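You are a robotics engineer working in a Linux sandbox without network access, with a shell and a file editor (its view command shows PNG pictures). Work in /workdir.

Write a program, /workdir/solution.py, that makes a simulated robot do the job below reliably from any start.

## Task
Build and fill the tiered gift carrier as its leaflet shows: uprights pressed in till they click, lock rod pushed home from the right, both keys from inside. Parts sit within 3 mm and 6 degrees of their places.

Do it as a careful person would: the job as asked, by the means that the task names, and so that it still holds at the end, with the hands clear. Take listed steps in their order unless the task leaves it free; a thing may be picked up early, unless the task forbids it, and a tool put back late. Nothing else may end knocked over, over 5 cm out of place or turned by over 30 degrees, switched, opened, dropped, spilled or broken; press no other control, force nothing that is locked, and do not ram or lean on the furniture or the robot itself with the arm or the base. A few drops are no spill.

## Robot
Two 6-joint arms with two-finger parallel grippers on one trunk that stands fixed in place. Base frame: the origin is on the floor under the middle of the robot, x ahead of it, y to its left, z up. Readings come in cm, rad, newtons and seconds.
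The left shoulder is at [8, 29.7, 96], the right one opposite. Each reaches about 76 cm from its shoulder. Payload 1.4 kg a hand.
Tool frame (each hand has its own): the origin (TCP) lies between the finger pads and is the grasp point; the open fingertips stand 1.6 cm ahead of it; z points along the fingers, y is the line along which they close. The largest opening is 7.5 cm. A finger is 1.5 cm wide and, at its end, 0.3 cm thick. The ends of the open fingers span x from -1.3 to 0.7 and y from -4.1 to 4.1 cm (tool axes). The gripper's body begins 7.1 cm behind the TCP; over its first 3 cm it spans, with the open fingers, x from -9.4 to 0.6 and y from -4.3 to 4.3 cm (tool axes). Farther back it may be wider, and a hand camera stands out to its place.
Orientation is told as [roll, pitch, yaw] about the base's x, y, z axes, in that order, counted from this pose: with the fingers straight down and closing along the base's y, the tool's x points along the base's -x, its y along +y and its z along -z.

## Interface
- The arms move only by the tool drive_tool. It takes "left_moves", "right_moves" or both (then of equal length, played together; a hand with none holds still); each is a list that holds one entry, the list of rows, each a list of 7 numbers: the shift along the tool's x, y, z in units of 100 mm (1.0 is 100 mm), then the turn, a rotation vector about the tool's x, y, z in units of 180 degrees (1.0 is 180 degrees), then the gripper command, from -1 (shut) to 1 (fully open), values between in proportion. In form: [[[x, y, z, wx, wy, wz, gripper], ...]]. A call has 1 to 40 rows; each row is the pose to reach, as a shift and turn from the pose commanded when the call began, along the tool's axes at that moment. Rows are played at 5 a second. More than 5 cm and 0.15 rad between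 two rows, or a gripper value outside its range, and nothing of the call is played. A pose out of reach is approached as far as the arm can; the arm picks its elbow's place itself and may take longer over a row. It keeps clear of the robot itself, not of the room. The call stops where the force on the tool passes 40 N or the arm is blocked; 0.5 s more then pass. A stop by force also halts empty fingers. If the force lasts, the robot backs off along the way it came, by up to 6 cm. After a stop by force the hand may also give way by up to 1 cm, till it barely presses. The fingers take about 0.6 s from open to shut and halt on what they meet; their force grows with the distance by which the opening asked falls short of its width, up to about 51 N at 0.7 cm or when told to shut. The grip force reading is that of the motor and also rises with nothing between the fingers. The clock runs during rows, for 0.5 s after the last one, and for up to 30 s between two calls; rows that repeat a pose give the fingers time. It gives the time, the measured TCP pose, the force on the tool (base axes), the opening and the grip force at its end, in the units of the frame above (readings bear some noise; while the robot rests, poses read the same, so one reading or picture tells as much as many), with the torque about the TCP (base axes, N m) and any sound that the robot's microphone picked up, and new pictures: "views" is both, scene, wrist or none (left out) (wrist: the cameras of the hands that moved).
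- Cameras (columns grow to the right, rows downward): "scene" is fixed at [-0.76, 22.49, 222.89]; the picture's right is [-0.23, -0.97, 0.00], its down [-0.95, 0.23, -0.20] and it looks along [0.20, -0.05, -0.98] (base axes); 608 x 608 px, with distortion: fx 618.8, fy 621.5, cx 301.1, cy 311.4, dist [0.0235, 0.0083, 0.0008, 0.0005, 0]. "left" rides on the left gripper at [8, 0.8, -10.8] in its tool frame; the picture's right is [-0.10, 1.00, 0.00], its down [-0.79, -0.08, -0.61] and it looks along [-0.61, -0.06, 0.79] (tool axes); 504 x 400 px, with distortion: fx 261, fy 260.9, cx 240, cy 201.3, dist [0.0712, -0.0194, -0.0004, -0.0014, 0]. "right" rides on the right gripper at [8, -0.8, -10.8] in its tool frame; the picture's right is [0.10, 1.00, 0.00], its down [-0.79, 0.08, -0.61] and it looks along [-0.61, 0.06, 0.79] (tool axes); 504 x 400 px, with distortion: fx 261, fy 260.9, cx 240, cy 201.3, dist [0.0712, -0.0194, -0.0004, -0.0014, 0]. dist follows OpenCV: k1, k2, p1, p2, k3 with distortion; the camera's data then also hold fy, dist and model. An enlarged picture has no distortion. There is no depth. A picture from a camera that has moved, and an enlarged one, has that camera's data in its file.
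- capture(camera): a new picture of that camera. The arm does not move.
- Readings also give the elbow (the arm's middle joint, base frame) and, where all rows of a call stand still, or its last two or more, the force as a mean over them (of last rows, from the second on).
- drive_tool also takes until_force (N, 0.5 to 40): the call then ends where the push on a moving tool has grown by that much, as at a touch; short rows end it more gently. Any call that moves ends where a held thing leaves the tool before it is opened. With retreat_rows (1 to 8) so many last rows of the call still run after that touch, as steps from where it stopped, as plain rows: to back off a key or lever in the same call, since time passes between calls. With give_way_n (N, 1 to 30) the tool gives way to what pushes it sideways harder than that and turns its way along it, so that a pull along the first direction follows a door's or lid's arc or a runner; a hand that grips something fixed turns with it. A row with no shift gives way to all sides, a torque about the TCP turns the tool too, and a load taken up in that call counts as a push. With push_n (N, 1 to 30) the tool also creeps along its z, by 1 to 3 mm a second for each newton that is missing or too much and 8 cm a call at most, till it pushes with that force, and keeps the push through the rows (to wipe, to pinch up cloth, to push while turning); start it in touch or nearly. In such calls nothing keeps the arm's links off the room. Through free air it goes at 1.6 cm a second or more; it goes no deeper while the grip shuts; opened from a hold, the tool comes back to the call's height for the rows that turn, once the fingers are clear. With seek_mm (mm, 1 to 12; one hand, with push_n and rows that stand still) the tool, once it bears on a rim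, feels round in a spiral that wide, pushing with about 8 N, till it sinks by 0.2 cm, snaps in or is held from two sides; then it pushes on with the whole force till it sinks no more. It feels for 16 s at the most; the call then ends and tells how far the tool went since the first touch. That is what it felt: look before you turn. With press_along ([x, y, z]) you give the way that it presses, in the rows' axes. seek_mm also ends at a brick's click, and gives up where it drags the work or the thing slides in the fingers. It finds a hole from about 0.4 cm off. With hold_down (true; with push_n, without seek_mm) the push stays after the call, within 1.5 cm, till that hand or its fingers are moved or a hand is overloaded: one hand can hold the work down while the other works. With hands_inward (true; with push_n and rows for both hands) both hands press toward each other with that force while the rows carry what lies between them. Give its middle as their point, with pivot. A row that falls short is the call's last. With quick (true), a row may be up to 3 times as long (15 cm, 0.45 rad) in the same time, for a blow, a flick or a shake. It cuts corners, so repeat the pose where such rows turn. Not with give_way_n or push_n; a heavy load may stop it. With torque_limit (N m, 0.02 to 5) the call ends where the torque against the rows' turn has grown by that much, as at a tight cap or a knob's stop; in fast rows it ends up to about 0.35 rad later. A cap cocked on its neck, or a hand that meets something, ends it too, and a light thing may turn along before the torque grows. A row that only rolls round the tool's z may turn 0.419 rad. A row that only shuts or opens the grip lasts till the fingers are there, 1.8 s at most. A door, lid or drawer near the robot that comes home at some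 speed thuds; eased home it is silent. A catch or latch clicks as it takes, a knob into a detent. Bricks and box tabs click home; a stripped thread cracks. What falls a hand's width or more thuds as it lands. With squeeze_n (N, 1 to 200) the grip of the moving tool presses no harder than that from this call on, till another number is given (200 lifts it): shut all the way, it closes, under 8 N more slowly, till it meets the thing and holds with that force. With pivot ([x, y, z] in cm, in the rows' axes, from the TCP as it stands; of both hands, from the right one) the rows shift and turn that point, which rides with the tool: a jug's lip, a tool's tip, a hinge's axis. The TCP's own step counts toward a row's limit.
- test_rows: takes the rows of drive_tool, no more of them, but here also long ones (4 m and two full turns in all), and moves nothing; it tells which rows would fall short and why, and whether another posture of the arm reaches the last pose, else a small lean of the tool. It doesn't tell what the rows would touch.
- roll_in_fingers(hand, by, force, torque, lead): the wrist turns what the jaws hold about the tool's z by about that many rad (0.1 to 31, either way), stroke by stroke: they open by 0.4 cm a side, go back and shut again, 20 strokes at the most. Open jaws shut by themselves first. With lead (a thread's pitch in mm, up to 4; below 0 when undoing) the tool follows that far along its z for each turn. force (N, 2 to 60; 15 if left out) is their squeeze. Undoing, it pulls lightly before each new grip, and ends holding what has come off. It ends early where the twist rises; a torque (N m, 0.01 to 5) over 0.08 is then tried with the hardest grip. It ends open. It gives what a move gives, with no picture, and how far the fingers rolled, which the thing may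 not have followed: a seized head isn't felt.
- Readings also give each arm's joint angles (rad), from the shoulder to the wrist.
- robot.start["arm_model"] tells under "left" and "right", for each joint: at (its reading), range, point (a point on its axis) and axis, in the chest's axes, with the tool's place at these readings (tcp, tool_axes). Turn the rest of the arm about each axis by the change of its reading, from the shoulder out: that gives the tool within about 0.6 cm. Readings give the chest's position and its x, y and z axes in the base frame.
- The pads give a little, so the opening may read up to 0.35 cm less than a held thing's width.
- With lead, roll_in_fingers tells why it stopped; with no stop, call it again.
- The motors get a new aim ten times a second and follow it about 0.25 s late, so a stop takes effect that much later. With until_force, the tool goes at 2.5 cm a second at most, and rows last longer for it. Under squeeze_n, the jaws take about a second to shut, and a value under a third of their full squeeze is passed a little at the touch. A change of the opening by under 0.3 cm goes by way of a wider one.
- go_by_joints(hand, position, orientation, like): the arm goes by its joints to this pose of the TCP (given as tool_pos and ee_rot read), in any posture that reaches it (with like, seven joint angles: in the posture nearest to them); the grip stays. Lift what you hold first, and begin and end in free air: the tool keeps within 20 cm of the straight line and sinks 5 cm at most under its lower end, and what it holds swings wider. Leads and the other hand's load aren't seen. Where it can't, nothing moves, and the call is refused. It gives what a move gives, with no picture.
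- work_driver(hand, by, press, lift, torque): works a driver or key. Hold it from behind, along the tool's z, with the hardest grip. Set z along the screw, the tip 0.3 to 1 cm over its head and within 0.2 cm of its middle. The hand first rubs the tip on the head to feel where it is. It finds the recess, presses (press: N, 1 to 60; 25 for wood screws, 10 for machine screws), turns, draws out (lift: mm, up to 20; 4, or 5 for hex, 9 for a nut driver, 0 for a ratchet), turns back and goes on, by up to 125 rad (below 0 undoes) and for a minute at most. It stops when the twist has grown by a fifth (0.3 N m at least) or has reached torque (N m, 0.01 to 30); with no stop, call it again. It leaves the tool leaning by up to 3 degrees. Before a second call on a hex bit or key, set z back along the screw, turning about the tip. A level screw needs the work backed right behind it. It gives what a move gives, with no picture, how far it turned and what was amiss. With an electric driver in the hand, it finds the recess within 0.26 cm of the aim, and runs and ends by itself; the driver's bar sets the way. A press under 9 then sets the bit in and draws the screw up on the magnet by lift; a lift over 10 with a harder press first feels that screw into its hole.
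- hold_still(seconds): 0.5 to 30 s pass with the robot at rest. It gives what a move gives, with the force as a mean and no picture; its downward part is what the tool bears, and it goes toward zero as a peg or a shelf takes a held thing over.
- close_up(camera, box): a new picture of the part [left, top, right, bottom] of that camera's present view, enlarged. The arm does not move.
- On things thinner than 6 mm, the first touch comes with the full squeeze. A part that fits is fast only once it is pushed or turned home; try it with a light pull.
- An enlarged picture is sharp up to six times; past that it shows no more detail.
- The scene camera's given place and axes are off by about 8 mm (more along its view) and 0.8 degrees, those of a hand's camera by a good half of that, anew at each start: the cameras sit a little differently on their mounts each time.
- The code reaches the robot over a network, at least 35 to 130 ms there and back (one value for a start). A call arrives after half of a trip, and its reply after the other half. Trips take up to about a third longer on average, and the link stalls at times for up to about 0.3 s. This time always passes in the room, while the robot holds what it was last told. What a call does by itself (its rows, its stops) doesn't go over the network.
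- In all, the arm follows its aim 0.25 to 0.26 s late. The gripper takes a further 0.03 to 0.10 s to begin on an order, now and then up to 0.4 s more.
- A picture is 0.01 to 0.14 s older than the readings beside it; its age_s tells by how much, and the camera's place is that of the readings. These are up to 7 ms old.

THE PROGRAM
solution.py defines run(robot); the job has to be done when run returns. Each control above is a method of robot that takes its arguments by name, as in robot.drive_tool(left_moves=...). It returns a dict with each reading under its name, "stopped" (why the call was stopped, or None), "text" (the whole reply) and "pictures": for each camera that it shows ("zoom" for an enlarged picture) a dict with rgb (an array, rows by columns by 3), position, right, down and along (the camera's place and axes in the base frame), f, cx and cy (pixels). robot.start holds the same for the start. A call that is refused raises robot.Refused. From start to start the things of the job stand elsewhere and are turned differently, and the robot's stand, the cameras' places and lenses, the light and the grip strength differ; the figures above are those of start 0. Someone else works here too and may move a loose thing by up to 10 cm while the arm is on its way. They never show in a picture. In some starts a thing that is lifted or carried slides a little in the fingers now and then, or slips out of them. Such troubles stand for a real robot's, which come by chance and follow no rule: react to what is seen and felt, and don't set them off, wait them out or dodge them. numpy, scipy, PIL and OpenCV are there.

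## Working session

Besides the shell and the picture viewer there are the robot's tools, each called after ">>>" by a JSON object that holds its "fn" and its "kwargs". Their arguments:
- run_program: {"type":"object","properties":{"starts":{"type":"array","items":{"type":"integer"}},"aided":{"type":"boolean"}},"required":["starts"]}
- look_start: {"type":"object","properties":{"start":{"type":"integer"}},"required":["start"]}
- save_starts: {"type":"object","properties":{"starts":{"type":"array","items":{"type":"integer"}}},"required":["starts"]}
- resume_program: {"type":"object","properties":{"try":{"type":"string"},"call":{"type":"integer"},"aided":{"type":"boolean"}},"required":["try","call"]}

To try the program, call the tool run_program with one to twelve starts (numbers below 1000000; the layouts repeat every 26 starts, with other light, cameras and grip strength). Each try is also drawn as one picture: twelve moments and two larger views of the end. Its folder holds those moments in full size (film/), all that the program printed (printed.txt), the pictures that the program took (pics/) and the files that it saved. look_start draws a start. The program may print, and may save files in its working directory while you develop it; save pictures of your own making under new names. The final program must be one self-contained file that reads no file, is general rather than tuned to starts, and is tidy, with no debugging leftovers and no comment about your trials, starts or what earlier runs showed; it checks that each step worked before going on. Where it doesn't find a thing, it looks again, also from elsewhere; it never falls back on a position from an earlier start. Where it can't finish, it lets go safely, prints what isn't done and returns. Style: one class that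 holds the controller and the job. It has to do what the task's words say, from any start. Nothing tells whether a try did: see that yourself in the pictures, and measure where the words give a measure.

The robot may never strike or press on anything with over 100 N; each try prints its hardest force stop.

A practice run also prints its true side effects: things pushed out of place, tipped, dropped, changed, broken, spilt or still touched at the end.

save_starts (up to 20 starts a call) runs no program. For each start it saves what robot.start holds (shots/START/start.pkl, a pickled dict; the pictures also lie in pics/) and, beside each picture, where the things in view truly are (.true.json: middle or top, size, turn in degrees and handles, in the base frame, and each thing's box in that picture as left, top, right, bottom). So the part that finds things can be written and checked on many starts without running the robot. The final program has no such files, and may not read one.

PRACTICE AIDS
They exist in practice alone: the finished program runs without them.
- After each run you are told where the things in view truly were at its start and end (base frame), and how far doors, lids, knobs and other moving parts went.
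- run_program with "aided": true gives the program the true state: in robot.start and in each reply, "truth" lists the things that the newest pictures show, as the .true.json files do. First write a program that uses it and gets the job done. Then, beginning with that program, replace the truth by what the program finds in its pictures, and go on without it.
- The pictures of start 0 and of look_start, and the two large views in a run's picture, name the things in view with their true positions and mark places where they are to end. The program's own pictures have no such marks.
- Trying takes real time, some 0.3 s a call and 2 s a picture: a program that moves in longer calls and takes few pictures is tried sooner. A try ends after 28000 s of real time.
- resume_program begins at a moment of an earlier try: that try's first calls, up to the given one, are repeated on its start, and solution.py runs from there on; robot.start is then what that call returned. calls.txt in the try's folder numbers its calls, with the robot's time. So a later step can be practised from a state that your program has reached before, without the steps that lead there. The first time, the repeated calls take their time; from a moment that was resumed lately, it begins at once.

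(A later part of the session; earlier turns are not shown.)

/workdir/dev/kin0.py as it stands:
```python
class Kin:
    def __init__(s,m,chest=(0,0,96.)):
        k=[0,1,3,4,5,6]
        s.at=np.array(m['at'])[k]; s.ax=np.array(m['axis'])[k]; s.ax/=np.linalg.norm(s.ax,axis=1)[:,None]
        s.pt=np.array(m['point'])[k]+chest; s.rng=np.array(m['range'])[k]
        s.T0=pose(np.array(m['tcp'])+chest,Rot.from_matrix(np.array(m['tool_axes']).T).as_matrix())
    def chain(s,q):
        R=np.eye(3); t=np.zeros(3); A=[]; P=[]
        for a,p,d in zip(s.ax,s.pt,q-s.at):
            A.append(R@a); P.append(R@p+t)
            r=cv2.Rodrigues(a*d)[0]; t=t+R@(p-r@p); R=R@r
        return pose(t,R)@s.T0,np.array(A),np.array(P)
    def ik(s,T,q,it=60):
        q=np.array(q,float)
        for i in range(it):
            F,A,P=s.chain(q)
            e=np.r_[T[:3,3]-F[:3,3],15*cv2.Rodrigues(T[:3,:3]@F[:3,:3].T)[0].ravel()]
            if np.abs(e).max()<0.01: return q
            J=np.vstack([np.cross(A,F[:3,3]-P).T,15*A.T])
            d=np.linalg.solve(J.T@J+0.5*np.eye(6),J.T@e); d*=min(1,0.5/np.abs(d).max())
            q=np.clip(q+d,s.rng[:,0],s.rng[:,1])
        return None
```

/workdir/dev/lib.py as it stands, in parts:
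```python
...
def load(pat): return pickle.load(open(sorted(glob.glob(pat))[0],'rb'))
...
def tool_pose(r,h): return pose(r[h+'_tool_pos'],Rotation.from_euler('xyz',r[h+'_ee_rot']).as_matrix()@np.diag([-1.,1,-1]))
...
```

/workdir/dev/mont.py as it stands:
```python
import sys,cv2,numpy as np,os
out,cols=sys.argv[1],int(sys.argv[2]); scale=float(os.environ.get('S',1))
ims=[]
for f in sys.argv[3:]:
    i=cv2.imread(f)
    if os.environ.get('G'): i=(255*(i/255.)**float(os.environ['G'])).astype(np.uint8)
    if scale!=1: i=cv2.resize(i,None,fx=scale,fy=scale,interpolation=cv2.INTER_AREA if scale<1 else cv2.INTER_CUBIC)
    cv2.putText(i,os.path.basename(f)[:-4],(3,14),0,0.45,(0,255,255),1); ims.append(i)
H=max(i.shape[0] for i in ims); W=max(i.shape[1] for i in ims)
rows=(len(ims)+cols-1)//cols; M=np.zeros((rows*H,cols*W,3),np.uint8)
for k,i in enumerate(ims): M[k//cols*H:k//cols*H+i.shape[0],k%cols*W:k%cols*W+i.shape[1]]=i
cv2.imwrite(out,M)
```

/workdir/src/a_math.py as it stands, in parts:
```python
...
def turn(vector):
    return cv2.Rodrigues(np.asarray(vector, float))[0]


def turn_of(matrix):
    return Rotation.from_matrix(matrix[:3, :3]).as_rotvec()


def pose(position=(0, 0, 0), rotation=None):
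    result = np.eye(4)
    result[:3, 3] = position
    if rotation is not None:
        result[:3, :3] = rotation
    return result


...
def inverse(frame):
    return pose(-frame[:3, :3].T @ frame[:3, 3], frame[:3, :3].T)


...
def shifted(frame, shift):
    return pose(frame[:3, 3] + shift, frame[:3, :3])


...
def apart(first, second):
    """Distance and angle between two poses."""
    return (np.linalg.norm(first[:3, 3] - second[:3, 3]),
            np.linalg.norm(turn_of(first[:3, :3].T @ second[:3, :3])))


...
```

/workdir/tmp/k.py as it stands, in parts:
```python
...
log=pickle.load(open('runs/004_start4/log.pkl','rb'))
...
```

View /workdir/tmp/a.png

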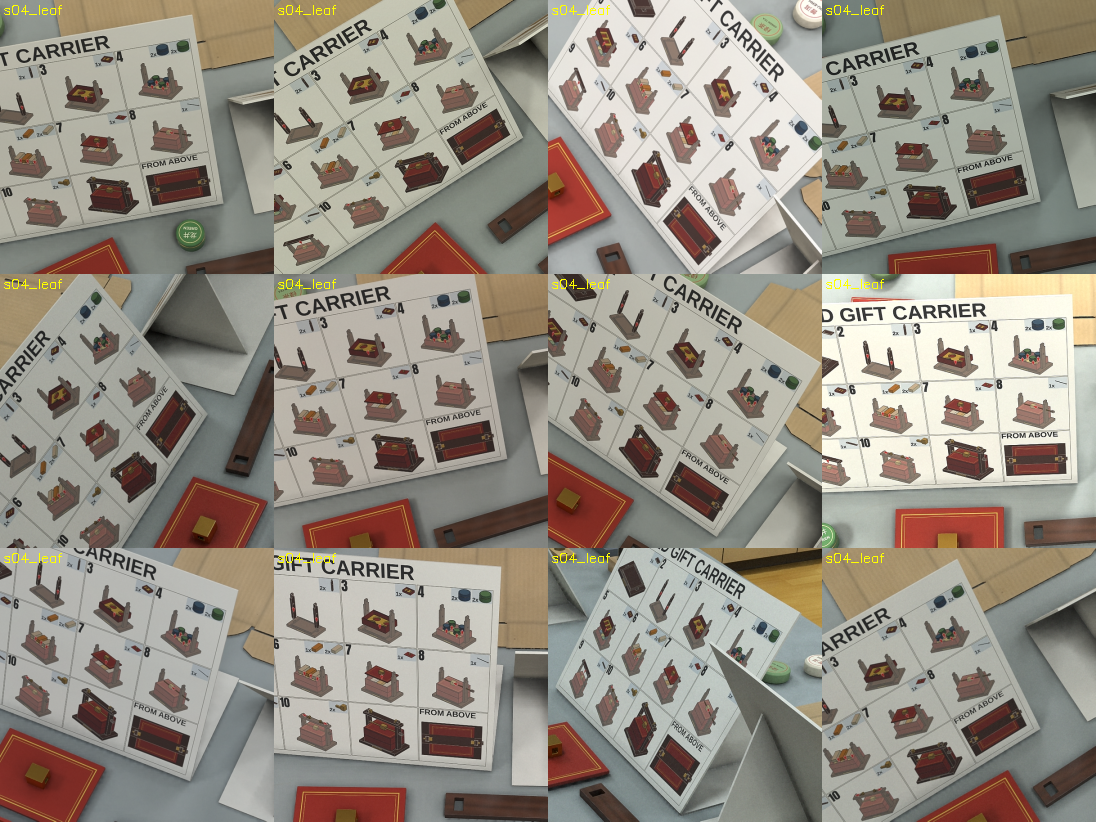

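```bash
cd /workdir; cat > tmp/t8.py <<'E'
import cv2,numpy as np
S=[0,1,2,3,5,6,7,8,9,10,11,12]
p4={0:(165,82),1:(430,45),2:(770,345-274+0),3:(975,82),5:(100,345),6:(447,335),7:(760,382),8:(1033,357),9:(180,655),10:(452,630),11:(748,655),12:(985,635)}
p4[2]=(770,150)
p6={0:(25,160),1:(322,178),2:(642,93),3:(828,160),5:(58,495),6:(312,420),7:(605,368),8:(893,413),9:(58,640),10:(308,680),11:(648,710),12:(835,780)}
ims=[]
for k,s in enumerate(S):
    im=cv2.imread(f'runs/007_start{s}/s04_leaf.png'); im=cv2.copyMakeBorder(im,60,60,60,60,cv2.BORDER_CONSTANT)
    for p in (p4,p6):
        u=int((p[s][0]-274*(k%4))/0.45)+60; v=int((p[s][1]-274*(k//4))/0.45)+60
        c=im[v-45:v+45,u-45:u+45]; c=cv2.resize(c,None,fx=1.6,fy=1.6,interpolation=cv2.INTER_CUBIC); cv2.putText(c,str(s),(2,14),0,.5,(0,0,255),1); ims.append(c)
M=np.vstack([np.hstack(ims[r*8:r*8+8]) for r in range(3)]); cv2.imwrite('tmp/a.png',M)
E
python tmp/t8.py; S=0.6 python dev/mont.py tmp/b.png 3 runs/007_start{5,11,8}/s0[123]_tile.png
```

```text
(no output)
```

View /workdir/tmp/a.png

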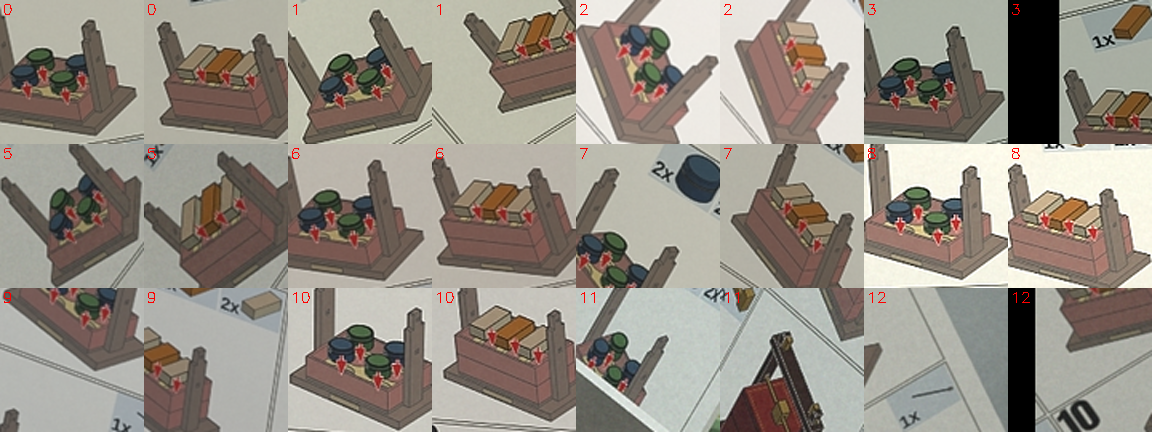

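View /workdir/tmp/b.png

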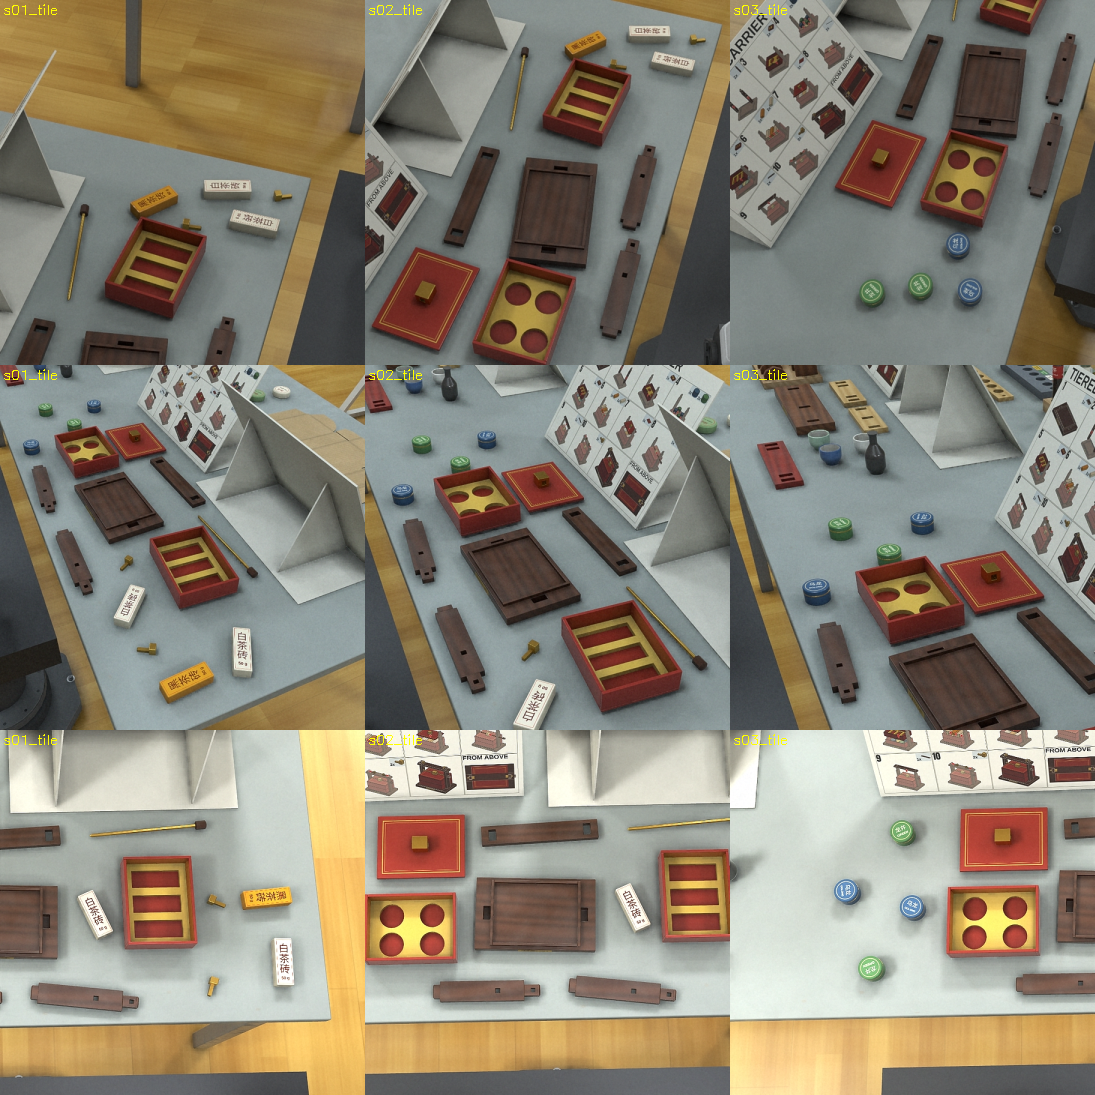

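```bash
cd /workdir; cat tmp/t7.py | cut -c1-220; ls runs/004_start4; sed -n '/^def run/,$p' runs/004_start4/solution.py; python - <<'E'
import pickle
s=pickle.load(open('/workdir/shots/0/start.pkl','rb'))
print(s.keys()); print(s['arm_model']['left']); p=s['pictures']['left']; print({k:v for k,v in p.items() if k!='rgb'})
E
```

```text
exec(open('dev/lib.py').read())
s=pickle.load(open('shots/4/start.pkl','rb'))
rng=np.random.default_rng(0)
for h in ('left','right'):
    arm=make_arm(s['arm_model'][h],pose((0,0,96)))
    e=[]
    for i in range(200):
        q=SQUARE+rng.uniform(-1,1,6)*[1,.5,.8,.6,1,1.5]-[0,-.4,0,.6,0,0]; T=chain(arm,q)[0]; q2=joint_angles(arm,T); e.append(np.abs(q2-q).max())
    print(np.sort(e)[[100,190,199]])
t=time.time(); S=all_shapes(); print(time.time()-t,{k:(len(v.points),len(v.skin)) for k,v in S.items()})
calls.txt
film
film.png
log.pkl
pics
printed.txt
s00_a.pkl
s00_a.png
s01_full.pkl
s01_full.png
s02_mid.pkl
s02_mid.png
solution.py
def run(robot):
    print(os.getcwd(), os.path.exists('/workdir/dev/base0.py'), os.cpu_count())
    x=X(robot)
    h='left'
    r=x.drive(h,pose([36,8,92],deg(0,0,0)))
    print(r['text']); print(r.keys())
    x.shot('left',None,'a'); x.shot('left',[0,0,504,400],'full'); x.shot('left',[140,100,340,300],'mid')
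    for d in [(0.1,0,0)]*8+[(-0.1,0,0)]*12+[(0,0.1,0)]*8+[(0,-0.1,0)]*12+[(0,0,0.1)]*8+[(0,0,-0.1)]*12:
        T=x.cmd[h].copy(); T[:3,3]+=d; x.drive(h,T)
    x.r=robot.hold_still(seconds=3); print(x.r['text'])
    pickle.dump(x.log,open('log.pkl','wb'))
dict_keys(['stopped', 'text', 'time', 'left_tool_pos', 'left_ee_rot', 'left_contact_force', 'left_ft_torque', 'left_opening', 'left_grasp_force', 'left_joint angles', 'left_elbow', 'right_tool_pos', 'right_ee_rot', 'right_contact_force', 'right_ft_torque', 'right_opening', 'right_grasp_force', 'right_joint angles', 'right_elbow', 'chest position', 'chest axes', 'pictures', 'arm_model'])
{'at': [0.17104, 0.09338, 0.0, 1.57481, 1.47236, 1.57673, 0.17157], 'range': [[-2.58309, 3.01942], [-1.53589, 2.05949], [0.0, 0.0], [0.03491, 3.05433], [-1.53589, 1.53589], [0.03491, 3.10669], [-2.05949, 2.05949]], 'point': [[6.0, 30.0, -4.09], [7.97, 29.66, 0.0], [7.97, 29.66, 0.0], [10.4, 29.24, 26.29], [35.0, 24.99, 29.87], [38.9, 24.32, 22.48], [35.01, 25.01, 18.94]], 'axis': [[0.0, 0.0, -1.0], [0.1703, 0.9854, 0.0], [0.0, 0.0, 0.0], [0.1703, 0.9854, 0.0], [0.1703, 0.9854, 0.0], [0.9854, -0.1703, 0.001], [-0.002, -0.0057, 1.0]], 'slides': [False, False, False, False, False, False, False], 'tcp': [30.64, 25.08, 5.83], 'tool_axes': [[-1.0, -0.0005, -0.002], [-0.0005, 1.0, 0.0057], [0.002, 0.0057, -1.0]]}
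{'position': array([ 22.71,  25.74, 112.65]), 'right': array([0.0984, 0.9952, 0.0053]), 'down': array([ 0.7861, -0.0809,  0.6128]), 'along': array([ 0.6102, -0.0561, -0.7903]), 'f': 261.0, 'cx': 240.0, 'cy': 201.3, 'fy': 260.9, 'dist': array([ 0.0712, -0.0194, -0.0004, -0.0014,  0.    ]), 'model': 'radial', 'age_s': 0.047}
```

```bash
cd /workdir; grep -l -i "compl\|least_squares" tmp/*.py; cat tmp/t6.py | cut -c1-240 | head -70; cat > tmp/t9.py <<'E'
exec(open('dev/lib.py').read())
s=pickle.load(open('shots/4/start.pkl','rb')); log=pickle.load(open('runs/004_start4/log.pkl','rb'))
arm=make_arm(s['arm_model']['left'],pose((0,0,96)))
print(s['left_tool_pos'],s['left_ee_rot'],s['left_joint angles'])
prev=None
for k,l in enumerate(log):
    r=l['r']; T=tool_pose(r,'left'); q=joint_angles(arm,T); qc=joint_angles(arm,l['cmd']); qr=np.array(r['left_joint angles'])[JOINTS]
    if k%2==0: print(k,np.round((qc-q)*1000,1),np.round((qr-log[0]['q0'] if k else qr*0)*1000,1),np.round((q-qr)*1000,1),r['left_contact_force'])
    if k==0: l['q0']=qr
print(r['left_tool_pos'],r['left_ee_rot'],r['left_joint angles'])
E
python tmp/t9.py
```

```text
tmp/t5.py
exec(open('dev/lib.py').read())
D='runs/006_start4/'
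obs=[]
for n in ('s06','s08','s07','s09'):
    d=load(D+n+'*.pkl'); T=tool_pose(d['r'],'left'); v=make_view(d['pic']); v.frame=inverse(T)@v.frame
    obs.append((v,d['r']['left_opening'])); print(d['r']['left_opening'])
M0=obs[0][0].frame.copy(); M=M0@screw(np.r_[0.19,0.09,-0.87,np.array([-.2,.1,.23])*DEG])
keys='t0 t1 z1 t2 z2 xi xi2 yi0 yi2'.split(); G0=dict(G)
S=all_shapes()
v,op=obs[0]; v.frame=M
r=fit([v],hand_bodies(S,np.eye(4),op)[:2],freedom(np.eye(4),.3,0.1),hand_bodies(S,np.eye(4),op)[2:]); print('finger shift',r.motion[:3,3],r.match)
Mk=M.copy(); M=inverse(r.motion)@M
for reach in (5,4,3,3,2,2,1.5):
    S=dict(jaw1=jaw_shape(1),jaw0=jaw_shape(-1),palm=palm_shape()); dS=[]
    for k in keys:
        G[k]+=1e-4; dS.append([(jaw_shape(s).points-S[m].points)/1e-4 for s,m in((1,'jaw1'),(-1,'jaw0'))]); G[k]-=1e-4
    H=0;b=0
    for v,op in obs:
        v.frame=M; B=hand_bodies(S,np.eye(4),op); P,nm,own,si=visible_edges(v,B[:2],B[2:])
        st,tr=edge_steps(v,P,nm,reach); w=tr/(1+(st/(0.6*reach))**2)**2
        Jp=(pixel_motion(v,P,np.broadcast_to(np.eye(3),(len(P),3,3)))*nm[...,None]).sum(1)
        J=np.c_[np.array([[Jp[i]@dd[own[i]][si[i]] for dd in dS] for i in range(len(P))]),-(Jp[:,:,None]*point_motion(P,freedom(np.eye(4),1,1))).sum(1)]
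        H=H+J.T@(J*w[:,None]); b=b+J.T@(w*st)
    pr=np.r_[np.full(len(keys),1/.15**2),[1]*3,[1/.1**2]*3]; d=np.linalg.solve(H+np.diag(pr),b-pr*np.r_[[G[k]-G0[k] for k in keys],[0]*6])
    for j,k in enumerate(keys): G[k]+=d[j]
    M=screw(freedom(np.eye(4),1,1)@d[-6:])@M
print({k:float(round(G[k],3)) for k in keys}); print('tool in kin-calibrated tool',(Mk@inverse(M))[:3,3],turn_of(Mk@inverse(M))/DEG)
S=all_shapes(); ims=[]
for v,op in obs:
    v.frame=M; B=hand_bodies(S,np.eye(4),op); ims.append(draw(v,B[:2],B[2:]))
mont(ims[:2],2)
out=[]
for i in range(13):
    s=pickle.load(open(f'shots/{i}/start.pkl','rb'))
    for h in ('left','right'):
        p=dict(s['pictures'][h]); Kc=np.array([[p['f'],0,p['cx']],[0,p['fy'],p['cy']],[0,0,1]])
        K2=np.array([[520,0,252],[0,520,150],[0,0,1.]])
        mx,my=cv2.initUndistortRectifyMap(Kc,np.array(p['dist']),None,K2,(504,396),cv2.CV_32FC1)
        p['rgb']=cv2.remap(p['rgb'],mx,my,cv2.INTER_CUBIC); p.update(f=520,cx=252,cy=150)
        v=make_view(p); v.frame=inverse(tool_pose(s,h))@v.frame; B=hand_bodies(S,np.eye(4),s[h+'_opening'])
        r=fit([v],B[:2],freedom(v.frame,(.4,.4,.6),.5),B[2:]); out.append(np.r_[r.values*[.4,.4,.6,.5,.5,.5],r.match])
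out=np.array(out); print(np.round(out[:,:3].T,2)); print(out.mean(0),out.std(0),out[:,6].min())
[37.09, 24.85, 96.02] [0.007, -0.002, 0.0] [0.147, 0.333, 0.0, 1.513, 1.295, 1.578, 0.147]
0 [-10.6   8.   -3.9  -5.8   1.1  -5.6] [0. 0. 0. 0. 0. 0.] [ 0.5  0.1  0.7 -0.5 -1.3 -1.5] [-2.2, 1.5, -0.5]
2 [-7.   4.8 -1.1  0.2  2.3 -5. ] [ -5.  11. -14.  -1.  -2.  -4.] [-0.7 -0.6  0.9 -1.6 -0.5 -0.7] [1.4, -0.4, 0.3]
4 [-3.6  7.5 -5.7  2.1  2.3 -3.6] [-12.  16. -20.   0.  -2.  -9.] [ 0.3 -1.2  0.4 -0.5 -0.5  0.3] [-1.4, 0.2, -1.4]
6 [-3.4  7.2 -6.3  3.8  1.8 -3.4] [-14.  21. -30.   2.  -2. -11.] [-0.5  1.3 -0.1 -0.2  0.  -0.5] [-0.3, 0.1, 0.4]
8 [-1.3  1.2  0.3  3.2  1.8 -1.3] [-19.  35. -49.   7.  -2. -16.] [-0.1  0.5  0.9 -0.5  0.  -0.1] [-2.4, 0.4, -1.5]
10 [-3.1 -2.1 -1.4  1.8  1.1 -0.1] [-15.  33. -35.   4.  -2. -14.] [ 0.2 -1.5 -0.  -0.2  0.7 -0.8] [2.2, -0.2, 1.0]
12 [ 0.4 -7.8 -1.4  1.2  0.3  2.4] [-15.  30. -25.   0.  -2. -16.] [-0.7  0.1  1.2  0.4  1.5  1.3] [0.7, -0.8, -0.1]
14 [ 4.9 -7.1 -1.7 -1.5  0.6  4.9] [-17.  23. -13.  -1.  -2. -14.] [-0.6 -0.7  0.5  0.1  1.2 -0.6] [-0.8, 0.1, -0.5]
16 [  2.2 -10.7   5.1  -4.1   1.4   4.3] [-12.  18.  -7.  -3.  -2. -11.] [-0.3  0.8 -1.3  0.8  0.4 -0.3] [1.0, 0.0, 0.3]
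18 [ 3.  -8.8  2.5 -3.4  1.5  5.1] [-10.   9.   5.  -7.  -2.  -9.] [-0.4  0.9  0.2  0.3  0.3 -0.5] [0.4, -0.9, 0.2]
20 [ 3.7 -9.3  8.3 -7.   0.4  7.7] [-8.  2. 12. -8. -2. -9.] [-0.4  1.4 -1.9  1.2  1.4 -0.5] [0.7, -0.7, 0.1]
22 [  0.5 -10.2  10.1  -7.9   0.4   2.5] [-10.   0.  15.  -8.  -2.  -9.] [ 0.6 -0.2  0.2 -0.3  1.4  0.6] [1.1, -0.3, 0.2]
24 [-0.1 -9.8  4.6 -5.1  0.6 -0. ] [-14.  -5.  28. -14.  -2. -11.] [ 1.  -0.  -0.6  0.5  1.2  1. ] [0.6, -0.5, -0.3]
26 [ -2.7 -11.6   6.5  -5.2   0.6  -2.6] [-15.  -8.  33. -15.  -2. -12.] [ 0.4  0.4 -0.8 -0.7  1.2  0.4] [0.7, -1.2, 0.1]
28 [ 1.6 -5.9  4.9 -4.3  0.9  1.6] [-24. -17.  38. -17.  -2. -19.] [ 0.9 -0.7  2.4 -1.9  0.9 -1.1] [0.9, -0.1, 0.2]
30 [ 1.4 -2.9 -0.5 -1.9  1.   3.4] [-19. -15.  38. -17.  -2. -17.] [ 0.4 -1.3  1.2 -2.   0.8 -0.7] [-1.2, 0.4, 0.2]
32 [ 3.8  0.3  2.2 -3.3  0.5  5.8] [-17. -15.  31. -17.  -2. -16.] [ 0.1 -0.1 -1.2  1.8  1.3  0.1] [-0.8, 0.7, -0.1]
34 [ 0.9  3.4 -0.1  0.5  2.3  3.9] [-10. -14.  26. -17.  -2.  -9.] [ 0.2  0.2 -0.7  0.3 -0.5 -0.8] [-1.1, 0.3, -0.8]
36 [ 1.3  8.  -4.7  0.6  2.3  4.3] [ -7. -14.  24. -15.  -2.  -5.] [ 0.9  0.1 -0.9  0.6 -0.5 -1.1] [-1.6, 1.5, 0.4]
38 [ 3.3  9.5 -9.   3.4  2.3  6.3] [ -3. -10.  19. -14.  -2.  -4.] [-0.9 -0.9  1.4 -0.8 -0.5  0.1] [-2.0, 1.2, -0.1]
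40 [ 5.2  9.1 -9.2  4.   2.3  8.2] [ -1.  -5.  14. -12.  -2.  -2.] [-0.7 -0.9 -0.4 -1.  -0.5  0.3] [-0.6, -0.3, -0.1]
42 [ 3.4  4.1 -2.2  2.8  1.7  6.4] [ 0. -1.  0. -5. -2.  0.] [ 0.1 -0.8 -0.1  0.8  0.1  0.1] [-0.8, 0.5, -0.3]
44 [ 2.6  3.7 -2.3  3.4  1.7  5.6] [ 0. -1. -7.  2. -2.  0.] [ 0.9 -1.1  0.3  0.7  0.1  0.9] [-0.2, 0.9, -0.2]
46 [ 2.1  2.7 -0.2  0.3  0.6  5.1] [  2.  -1. -16.  14.  -2.   2.] [-0.6 -0.8  0.2 -0.6  1.2 -0.6] [-1.0, 0.1, -0.8]
48 [ 1.6  2.  -0.4  3.9  1.2  4.6] [  2.   0. -25.  18.  -2.   2.] [-0.  -1.8  2.5 -0.6  0.6 -0.1] [-0.1, 0.0, 0.1]
50 [ 0.2  2.7 -1.1  1.7  1.4  3.2] [  4.  -1. -16.  13.  -2.   2.] [-0.7 -0.9  1.1 -1.   0.4  1.3] [0.8, -0.5, 0.5]
52 [ 0.4  1.6  6.3 -6.8  1.7  3.4] [  2.   0. -14.  13.  -2.   2.] [ 1.1 -0.  -1.4 -0.1  0.1  1.1] [-0.1, 0.4, -0.2]
54 [ 0.7  2.6  6.7 -8.2  1.7  3.7] [ 2.  0. -9.  6. -2.  2.] [ 0.8 -0.3  0.   0.8  0.1  0.8] [0.8, 0.9, -0.4]
56 [ 0.4  3.1  7.5 -5.6  0.3  3.4] [ 2.  0. -4. -1. -2.  2.] [ 1.1  0.1  0.9 -2.4  1.5  1.1] [-0.5, -0.3, 0.6]
58 [ 2.6  3.4  5.5 -7.8  1.7  4.6] [ 0.  0.  5. -8. -2.  2.] [ 0.9  0.6  0.5 -0.6  0.1 -0.1] [0.2, 0.6, -0.2]
60 [ 1.3  4.2 -4.1  2.7  0.6  3.3] [  2.   2.  21. -26.  -2.   2.] [ 0.2 -1.2  0.6 -0.6  1.2  1.2] [0.1, 0.3, 0.6]
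[35.6, 7.66, 91.65] [-0.002, -0.002, -0.002] [0.581, 0.541, 0.0, 1.388, 1.211, 1.569, 0.578]
```

```bash
cd /workdir; cat tmp/t5.py | cut -c1-260; python - <<'E'
import pickle,glob
for f in sorted(glob.glob('/workdir/runs/006_start4/s*.pkl'))[5:9]+sorted(glob.glob('/workdir/runs/007_start0/s*.pkl'))[:2]:
    d=pickle.load(open(f,'rb')); p=d['pic']; print(f[-16:],d['cam'],d['box'],{k:v for k,v in p.items() if k not in('rgb','right','down')},p['rgb'].shape)
E
```

```text
exec(open('dev/lib.py').read())
from scipy.optimize import least_squares
Rot=Rotation; exec(open('dev/kin0.py').read())
groups,things,GG=pickle.load(open('tmp/ba4.pkl','rb'))
s=pickle.load(open('shots/4/start.pkl','rb'))
for h in ('left','right'):
    K=Kin(s['arm_model'][h]); gs=[g for g in groups if g['h']==h and ('cal' in g['name'] or 'base' in g['name'])]
    print(h,len(gs), turn_of(gs[0]['mount'])/DEG, gs[0]['mount'][:3,3])
    def torque(q):
        F,A,P=K.chain(q); ms=[(1.2,(P[1]+P[2])/2,2),(.9,(P[2]+P[3])/2,3),(.45,(P[3]+P[4])/2,4),(.35,P[5],5),(.8,apply(F,(-4,0,-9)),6)]
        return np.array([sum(m*np.cross(c-P[j],-Z*0.0981)@A[j] for m,c,k in ms if k>j) for j in range(6)])
    for g in gs: g['tau']=torque(g['q'])
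    def res(x,mode):
        out=[]
        for g in gs:
            dq=x[:6]*DEG+('c' in mode)*x[6:12]*DEG*g['tau']+('b' in mode)*x[24:30]*DEG*np.tanh(g['tau']/0.05)+('s' in mode)*(x[30:36]*np.sin(g['q'])+x[36:42]*np.cos(g['q']))*DEG
            T=K.chain(g['q']+dq)[0]@inverse(K.chain(g['q'])[0])@g['T']
            W=screw(np.r_[x[12:15],x[15:18]*DEG]*('w' in mode))
            Cc=W@T@g['mount']@screw(np.r_[x[18:21],x[21:24]*DEG])
            A=Cc@inverse(g['mount']); B=g['C']@inverse(g['mount'])
            out.append(np.r_[A[:3,3]-B[:3,3],turn_of(A@inverse(B))/DEG])
        return np.array(out)
    sig=np.r_[[2]*6,[1]*6,[.1]*3,[.1]*3,[.4]*3,[.5]*3,[1]*6,[1]*12]
    for mode in ('','w','wc','wb','wcb','wcs'):
        r=least_squares(lambda x:np.r_[(res(x,mode)/[.05,.05,.05,.15,.15,.15]).ravel(),x/sig],np.zeros(42))
        e=res(r.x,mode); print('%4s'%mode,'rms',e.std(0),'off',np.round(r.x[:6],1),'c',np.round(r.x[6:12],2),'b',np.round(r.x[24:30],2),'m',np.round(r.x[18:24],2))
    if h=='left': print(np.c_[e,[g['tau'] for g in gs]][::2])
rt4/s05_gt_y.pkl scene [218, 246, 319, 347] {'position': array([ -4.15,  -8.29, 188.2 ]), 'along': array([ 0.4183,  0.0021, -0.9083]), 'f': 3392.6, 'cx': 500.1, 'cy': 393.3, 'age_s': 0.108} (608, 608, 3)
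rt4/s06_own1.pkl left [120, 130, 360, 320] {'position': array([26.6 , 58.51, 94.77]), 'along': array([ 0.5585,  0.251 , -0.7906]), 'f': 548.7, 'cx': 251.5, 'cy': 149.0, 'age_s': 0.034} (396, 504, 3)
s07_ownfull1.pkl left [0, 0, 504, 400] {'position': array([26.6 , 58.51, 94.77]), 'along': array([ 0.5585,  0.251 , -0.7906]), 'f': 266.6, 'cx': 243.5, 'cy': 198.7, 'age_s': 0.044} (396, 504, 3)
rt4/s08_own0.pkl left [120, 130, 360, 320] {'position': array([26.63, 58.51, 94.74]), 'along': array([ 0.5584,  0.2503, -0.7909]), 'f': 548.7, 'cx': 251.5, 'cy': 149.0, 'age_s': 0.034} (396, 504, 3)
rt0/s00_full.pkl scene [0, 0, 608, 608] {'position': array([ -0.76,  22.49, 222.89]), 'along': array([ 0.1973, -0.0466, -0.9792]), 'f': 622.6, 'cx': 301.3, 'cy': 311.5, 'age_s': 0.042} (608, 608, 3)
rt0/s01_tile.pkl scene [347, 70, 608, 330] {'position': array([ -0.76,  22.49, 222.89]), 'along': array([ 0.1973, -0.0466, -0.9792]), 'f': 1452.1, 'cx': -107.3, 'cy': 563.4, 'age_s': 0.039} (608, 608, 3)
```

```bash
cd /workdir; python tmp/t5.py 2>&1 | cut -c1-230 | grep -v '^ *\[' ; python - <<'E'
import pickle,glob,json
import numpy as np
for s in range(13):
    st=pickle.load(open(f'/workdir/shots/{s}/start.pkl','rb'))
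    t=json.load(open(glob.glob(f'/workdir/shots/{s}/pics/*scene.true.json')[0]))
    if s==0: print(type(t), (t if isinstance(t,list) else t.get('things'))[:2])
    if s!=4:
        d=pickle.load(open(glob.glob(f'/workdir/runs/007_start{s}/s00*.pkl')[0],'rb')); t=d['truth']
    print(s,len(t),st['pictures']['scene']['rgb'].shape,st['pictures']['left']['rgb'].shape,st['chest position'],sum(x['name']=='carrier upright' for x in t) if s!=4 else '')
E
```

```text
left 21 [-28.387 -31.333  91.765] [  7.925   0.735 -10.788]
     rms [0.057 0.075 0.173 0.24  0.214 0.154] off [-0.3 -0.2  0.7 -0.6 -1.  -2.8] c [ 0. -0. -0. -0. -0. -0.] b [0. 0. 0. 0. 0. 0.] m [ 0.15  0.13 -0.98 -0.37  0.22  0.33]
   w rms [0.059 0.074 0.085 0.153 0.138 0.114] off [-0.6  0.4  0.4 -0.7 -1.3 -2.8] c [ 0.  0. -0.  0.  0.  0.] b [0. 0. 0. 0. 0. 0.] m [ 0.19  0.09 -0.85 -0.23  0.12  0.27]
  wc rms [0.054 0.071 0.081 0.14  0.09  0.117] off [-0.6 -0.1  1.2 -0.7 -1.2 -2.8] c [ 0.    0.04 -0.18  0.71 -0.21  0.49] b [0. 0. 0. 0. 0. 0.] m [ 0.19  0.09 -0.87 -0.2   0.07  0.21]
  wb rms [0.052 0.073 0.088 0.172 0.098 0.096] off [-0.6  0.3  0.3 -0.9 -1.3 -2.8] c [ 0. -0.  0.  0. -0. -0.] b [-0.    0.08  0.08  0.19 -0.09  0.46] m [ 0.2   0.11 -0.89 -0.2   0.12  0.26]
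 wcb rms [0.052 0.068 0.082 0.153 0.083 0.097] off [-0.6 -0.1  1.  -0.7 -1.2 -2.8] c [-0.    0.04 -0.19  0.64  0.12  0.03] b [-0.   -0.01  0.25  0.07 -0.1   0.51] m [ 0.19  0.08 -0.87 -0.2   0.08  0.22]
 wcs rms [0.055 0.067 0.073 0.143 0.082 0.103] off [-0.7  0.1  0.3 -0.5 -1.  -2.7] c [-0.    0.03 -0.11  0.76 -0.12  0.24] b [ 0.  0.  0. -0. -0. -0.] m [ 0.19  0.09 -0.89 -0.2   0.11  0.23]
right 21 [-30.646 -27.748  81.11 ] [  7.968  -0.867 -10.738]
     rms [0.092 0.075 0.065 0.205 0.176 0.11 ] off [ 0.2  0.2 -0.3  0.7  1.2  1. ] c [ 0.  0. -0.  0.  0. -0.] b [0. 0. 0. 0. 0. 0.] m [ 0.09 -0.19 -0.95 -0.49  0.3   0.3 ]
   w rms [0.083 0.067 0.045 0.172 0.179 0.1  ] off [0.  0.2 0.  0.5 1.1 1. ] c [-0. -0. -0. -0.  0.  0.] b [0. 0. 0. 0. 0. 0.] m [ 0.07 -0.18 -0.99 -0.48  0.34  0.29]
  wc rms [0.069 0.063 0.045 0.174 0.189 0.102] off [ 0.  -0.3  0.2  0.5  1.2  1. ] c [ 0.    0.04 -0.06  0.46 -0.02  0.03] b [0. 0. 0. 0. 0. 0.] m [ 0.07 -0.22 -0.96 -0.46  0.37  0.32]
  wb rms [0.078 0.066 0.045 0.175 0.196 0.1  ] off [0.  0.1 0.  0.3 1.1 1. ] c [-0.  0.  0. -0. -0. -0.] b [ 0.    0.03  0.01  0.16 -0.02  0.01] m [ 0.07 -0.18 -1.   -0.48  0.34  0.29]
 wcb rms [0.07  0.064 0.045 0.173 0.187 0.102] off [ 0.  -0.3  0.2  0.6  1.2  1. ] c [-0.    0.04 -0.06  0.47 -0.08  0.01] b [-0.   -0.07  0.05 -0.04  0.01  0.03] m [ 0.07 -0.22 -0.96 -0.46  0.37  0.32]
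 wcs rms [0.055 0.056 0.043 0.167 0.167 0.105] off [ 0.6  0.5 -0.9  1.3  1.2  0.9] c [-0.   -0.03  0.07  0.43  0.02  0.13] b [-0.  0. -0.  0. -0. -0.] m [ 0.07 -0.29 -0.86 -0.47  0.36  0.32]
<class 'dict'> [{'name': 'carrier base', 'centre': [39.2, 11.8, 75.2], 'size': [21.4, 13.2, 2.4], 'yaw': -101.0, 'tilt': 0, 'foot_top_z': [74.0, 76.4], 'box': [261, 248, 349, 305]}, {'name': 'round-welled tray', 'centre': [37.5, 35.0, 76.2], 'size': [16.0, 12.0, 4.5], 'yaw': -90.0, 'tilt': 0, 'foot_top_z': [74.0, 78.5], 'box': [174, 275, 220, 334]}]
0 16 (608, 608, 3) (400, 504, 3) [0.01, -0.01, 96.01] 1
1 16 (608, 608, 3) (400, 504, 3) [0.01, 0.01, 96.01] 1
2 16 (608, 608, 3) (400, 504, 3) [-0.0, -0.0, 96.01] 1
3 16 (608, 608, 3) (400, 504, 3) [-0.01, -0.01, 96.0] 1
4 2 (608, 608, 3) (400, 504, 3) [0.01, 0.01, 95.99] 
5 16 (608, 608, 3) (400, 504, 3) [-0.0, -0.0, 95.97] 1
6 16 (608, 608, 3) (400, 504, 3) [0.02, -0.01, 95.99] 1
7 16 (608, 608, 3) (400, 504, 3) [-0.0, 0.0, 95.99] 1
8 16 (608, 608, 3) (400, 504, 3) [0.0, -0.0, 96.02] 1
9 16 (608, 608, 3) (400, 504, 3) [-0.02, 0.01, 96.0] 1
10 16 (608, 608, 3) (400, 504, 3) [-0.0, -0.0, 96.0] 1
11 16 (608, 608, 3) (400, 504, 3) [0.0, 0.01, 96.01] 1
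12 16 (608, 608, 3) (400, 504, 3) [0.02, 0.0, 96.01] 1
```

```bash
cd /workdir; cat > solution.py <<'E'
exec(open('/workdir/dev/lib.py').read())
class T:
    def __init__(s,robot,h):
        s.robot=robot; s.h=h; s.r=robot.start; s.arm=make_arm(robot.start['arm_model'][h],pose((0,0,96))); s.aim=s.meas(); s.n=0
    def meas(s): return tool_pose(s.r,s.h)
    def q(s): return joint_angles(s.arm,s.meas())
    def qa(s): return joint_angles(s.arm,s.aim)
    def play(s,qs,**kw):
        Ts=[chain(s.arm,q)[0] for q in qs]; B=inverse(s.aim)
        rows=[[*((B@t)[:3,3]/10),*(turn_of(B@t)/math.pi),1] for t in Ts]
        s.r=s.robot.drive_tool(**{s.h+'_moves':[rows]},**kw); s.aim=Ts[-1]; s.n+=1
        if s.r['stopped']: print(s.r['stopped'])
    def go(s,q,n):
        a=s.qa(); s.play([a+(q-a)*(k+1)/n for k in range(n)])
    def err(s,G): d=apart(s.meas(),G); return round(d[0]*10,1)
def run(robot):
    t=T(robot,'left'); rng=np.random.default_rng(0)
    G0=pose((42,5,90),turn(-Z*25*DEG)@turn(-Y*30*DEG)@DOWN); q0=joint_angles(t.arm,G0); print(q0)
    t.go(q0,12)
    H=np.array([4,8,7,6,3,4])*1e-3
    def target(): G=shifted(G0,rng.normal(size=3)*0.15); G[:3,:3]=turn(rng.normal(size=3)*0.3*DEG)@G[:3,:3]; return G,joint_angles(t.arm,G)
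    print('band')
    for amp in (0.03,-0.03,0.03,-0.03):
        t.go(q0+amp,1); t.go(q0,2); print(amp,np.round((q0-t.q())*1e3,1))
    for amp in (0.03,-0.03):
        t.go(q0+amp,1); t.go(q0,8); print('slow',amp,np.round((q0-t.q())*1e3,1))
    print('integrate')
    for k in range(5):
        G,q=target(); es=[]
        for i in range(7): t.play([t.qa()+q-t.q()]); es.append(t.err(G))
        print(es)
    for name,amps in (('dither fast',[(-1)**i*a for i,a in enumerate(np.linspace(3,0.5,10))]+[0]),('dither slow',list(np.repeat([(-1)**i*a for i,a in enumerate(np.linspace(1.8,0.6,6))],2))+[0])):
        print(name); bias=np.zeros(6)
        for k in range(5):
            G,q=target(); es=[]
            for i in range(2):
                t.play([q+bias+H*a for a in amps]); es.append(t.err(G)); e=q-t.q(); bias+=0.5*e
            print(es,np.round(e*1e3,1),np.round(bias*1e3,1))
    print('runup'); bias=np.zeros(6)
    for k in range(5):
        G,q=target(); es=[]
        for i in range(3):
            t.play([q+bias+H*a for a in (-3.5,-3.5,-2,-1,0)]); es.append(t.err(G)); e=q-t.q(); bias+=(0.7 if k+i else 1)*e
        print(es,np.round(e*1e3,1),np.round(bias*1e3,1))
    print('time',t.r['time'],t.n)
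E
```

```text
(no output)
```

>>> {"fn": "run_program", "kwargs": {"starts": [4]}}

```text
start 4: the program ran to its end; ended at 130 s after 83 calls; force stops 0; side effects: none; picture: runs/008_start4/film.png
truly, at the start (base frame, cm): carrier base middle [39.0, -1.0, 75.2], turned -96.0 degrees; round-welled tray middle [38.1, 22.0, 76.2], turned -85.0 degrees; slotted tray middle [37.9, -27.7, 76.2], turned -83.0 degrees; little tea tin middle [26.5, 36.2, 75.3], turned -44.0 degrees; little tea tin middle [50.4, 33.1, 75.3], turned -32.0 degrees; little tea tin middle [43.0, 36.5, 75.3], turned 28.0 degrees; wrapped tea finger middle [48.9, -39.2, 75.1], turned 3.0 degrees; wrapped tea finger middle [35.4, -52.1, 75.1], turned -126.0 degrees; wrapped tea finger middle [53.5, -49.8, 75.1], turned 154.0 degrees; carrier lid middle [53.0, 20.5, 75.7], turned -90.0 degrees; lock rod middle [55.9, -27.8, 74.5], turned -84.0 degrees; carrier handle bar middle [53.2, -2.4, 74.6], turned -85.0 degrees; brass handle key middle [24.8, -24.2, 74.8], turned 4.0 degrees; brass handle key middle [35.6, -41.1, 74.8], turned -133.0 degrees; carrier upright middle [26.3, 11.1, 74.6], turned -102.0 degrees; carrier upright middle [24.6, -10.5, 74.6], turned -90.0 degrees
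truly, at the end (base frame, cm): carrier base middle [39.0, -1.0, 75.2], turned -96.0 degrees; round-welled tray middle [38.1, 22.0, 76.2], turned -85.0 degrees; slotted tray middle [37.9, -27.7, 76.2], turned -83.0 degrees; little tea tin middle [26.5, 36.2, 75.3], turned -44.0 degrees; little tea tin middle [50.4, 33.1, 75.3], turned -32.0 degrees; little tea tin middle [43.0, 36.5, 75.3], turned 28.0 degrees; wrapped tea finger middle [48.9, -39.2, 75.1], turned 3.0 degrees; wrapped tea finger middle [35.4, -52.1, 75.1], turned -126.0 degrees; wrapped tea finger middle [53.5, -49.8, 75.1], turned 154.0 degrees; carrier lid middle [53.0, 20.5, 75.7], turned -90.0 degrees; lock rod middle [55.9, -27.8, 74.5], turned -84.0 degrees; carrier handle bar middle [53.2, -2.4, 74.6], turned -85.0 degrees; brass handle key middle [24.8, -24.2, 74.8], turned 4.0 degrees; brass handle key middle [35.6, -41.1, 74.8], turned -133.0 degrees; carrier upright middle [26.3, 11.1, 74.6], turned -102.0 degrees; carrier upright middle [24.6, -10.5, 74.6], turned -90.0 degrees
.375 1.739 0.512 1.665 0.165]
band
0.03 [-1.3 -6.9 -1.2 -8.3 -3.2  0.6]
-0.03 [6.2 7.3 0.9 3.4 6.6 3.6]
0.03 [-3.6 -6.3 -8.7 -1.8 -5.3  0.3]
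-0.03 [ 3.2 -0.4 10.6  6.6  0.8  7.5]
slow 0.03 [ -2.1 -10.7  -0.1  -2.6  -4.    0.1]
slow -0.03 [ 1.7  3.8  5.3 -0.1  3.2  0.3]
integrate
[np.float64(1.6), np.float64(2.0), np.float64(1.0), np.float64(0.6), np.float64(0.8), np.float64(0.9), np.float64(0.8)]
[np.float64(2.9), np.float64(1.3), np.float64(0.8), np.float64(1.0), np.float64(0.6), np.float64(0.5), np.float64(0.6)]
[np.float64(2.4), np.float64(2.0), np.float64(1.2), np.float64(1.9), np.float64(2.5), np.float64(0.4), np.float64(0.4)]
[np.float64(3.1), np.float64(1.7), np.float64(0.2), np.float64(1.7), np.float64(1.1), np.float64(4.3), np.float64(1.8)]
[np.float64(1.0), np.float64(1.7), np.float64(2.1), np.float64(1.5), np.float64(0.9), np.float64(0.3), np.float64(1.1)]
dither fast
[np.float64(2.0), np.float64(2.1)] [ 0.7 -6.8  3.2  4.3  0.8  2.7] [-0.7 -0.4 -0.8  0.7 -0.7  1.3]
[np.float64(3.1), np.float64(0.6)] [-1.   0.2  1.3 -0.7 -0.3  0.9] [ 1.3  1.9  0.8 -0.3 -0.1  2. ]
[np.float64(3.0), np.float64(3.2)] [ 1.4 -4.4 -4.2  2.2  0.6  2.9] [ 1.3 -2.  -4.4  4.1 -1.9  1.2]
[np.float64(4.3), np.float64(1.5)] [ 1.1 -2.9  1.6 -4.9  0.7  3.4] [ 0.3  0.5 -3.3  3.1 -2.6 -0.3]
[np.float64(1.2), np.float64(1.7)] [-2.2  2.2  1.  -6.8  0.3 -4.2] [-0.1  0.5 -1.4  0.7 -1.4 -1.8]
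dither slow
[np.float64(1.9), np.float64(1.7)] [ 0.2 -3.8 -1.4  4.2  0.8  1.9] [-0.6 -1.   1.7 -0.5 -0.9  0.4]
[np.float64(0.7), np.float64(1.1)] [ 2.   3.9 -3.8  0.9  0.3 -2.2] [ 0.4  0.   1.4 -3.5 -1.1 -0.3]
[np.float64(0.5), np.float64(2.1)] [-2.7  2.1  2.   0.1 -1.  -2.4] [-0.8  0.8  2.2 -3.3 -2.1 -0.4]
[np.float64(0.6), np.float64(1.9)] [ 1.5  3.9 -6.4 -0.1  1.3  0.4] [-0.1  2.9 -1.  -2.4 -1.1 -0.5]
[np.float64(2.4), np.float64(3.1)] [-0.1 -4.1 11.4 -2.7 -1.3  1.2] [-1.8  1.8  0.2 -0.4 -1.8 -0. ]
runup
[np.float64(5.7), np.float64(1.4), np.float64(1.1)] [-0.7 -4.5  5.6 -6.6  3.1 -0.8] [ 2.3  7.7  4.9 -2.2  2.2  3.8]
[np.float64(0.9), np.float64(1.8), np.float64(1.3)] [-2.1  3.8 -4.7  3.8  1.1 -2.1] [ 1.7  9.5  2.1  4.1 -1.1  1.4]
[np.float64(0.8), np.float64(4.1), np.float64(3.7)] [ 6.7 -4.4 -1.8 -1.   5.2  9.9] [ 5.9  8.6 -4.9  0.8  2.7  7.9]
[np.float64(4.9), np.float64(0.8), np.float64(1.8)] [-2.6 -3.2  1.7 -5.8 -2.6 -5.3] [ 3.4  5.4  5.  -2.1  0.   3.1]
[np.float64(0.7), np.float64(1.7), np.float64(1.4)] [  0.4   4.8 -11.9  10.7  -2.7   0.6] [ 4.2 11.4 -3.2  6.   2.1  4.7]
time 129.8 83
```

```bash
cd /workdir; python - <<'E'
s=open('solution.py').read()
s=s[:s.index("    H=np.array")]+'''
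    def show(tag): print(tag,np.round((t.q()-q0)*1e3).astype(int),np.round((t.qa()-t.q())*1e3).astype(int),np.round((t.meas()-G0)[:3,3]*10,1))
    show('s')
    for k in range(4): t.play([t.qa()]); show('zero')
    t.r=robot.hold_still(seconds=5); show('hold')
    for k in range(22): t.play([t.qa()+0.001]); show('+1')
    for k in range(2): t.play([t.qa()]); show('zero')
    for k in range(16): t.play([t.qa()-0.002]); show('-2')
    for k in range(5): t.go(t.qa()-0.01,10); show('ramp')
    print(t.r['text'])
'''
open('solution.py','w').write(s)
E
```

```text
(no output)
```

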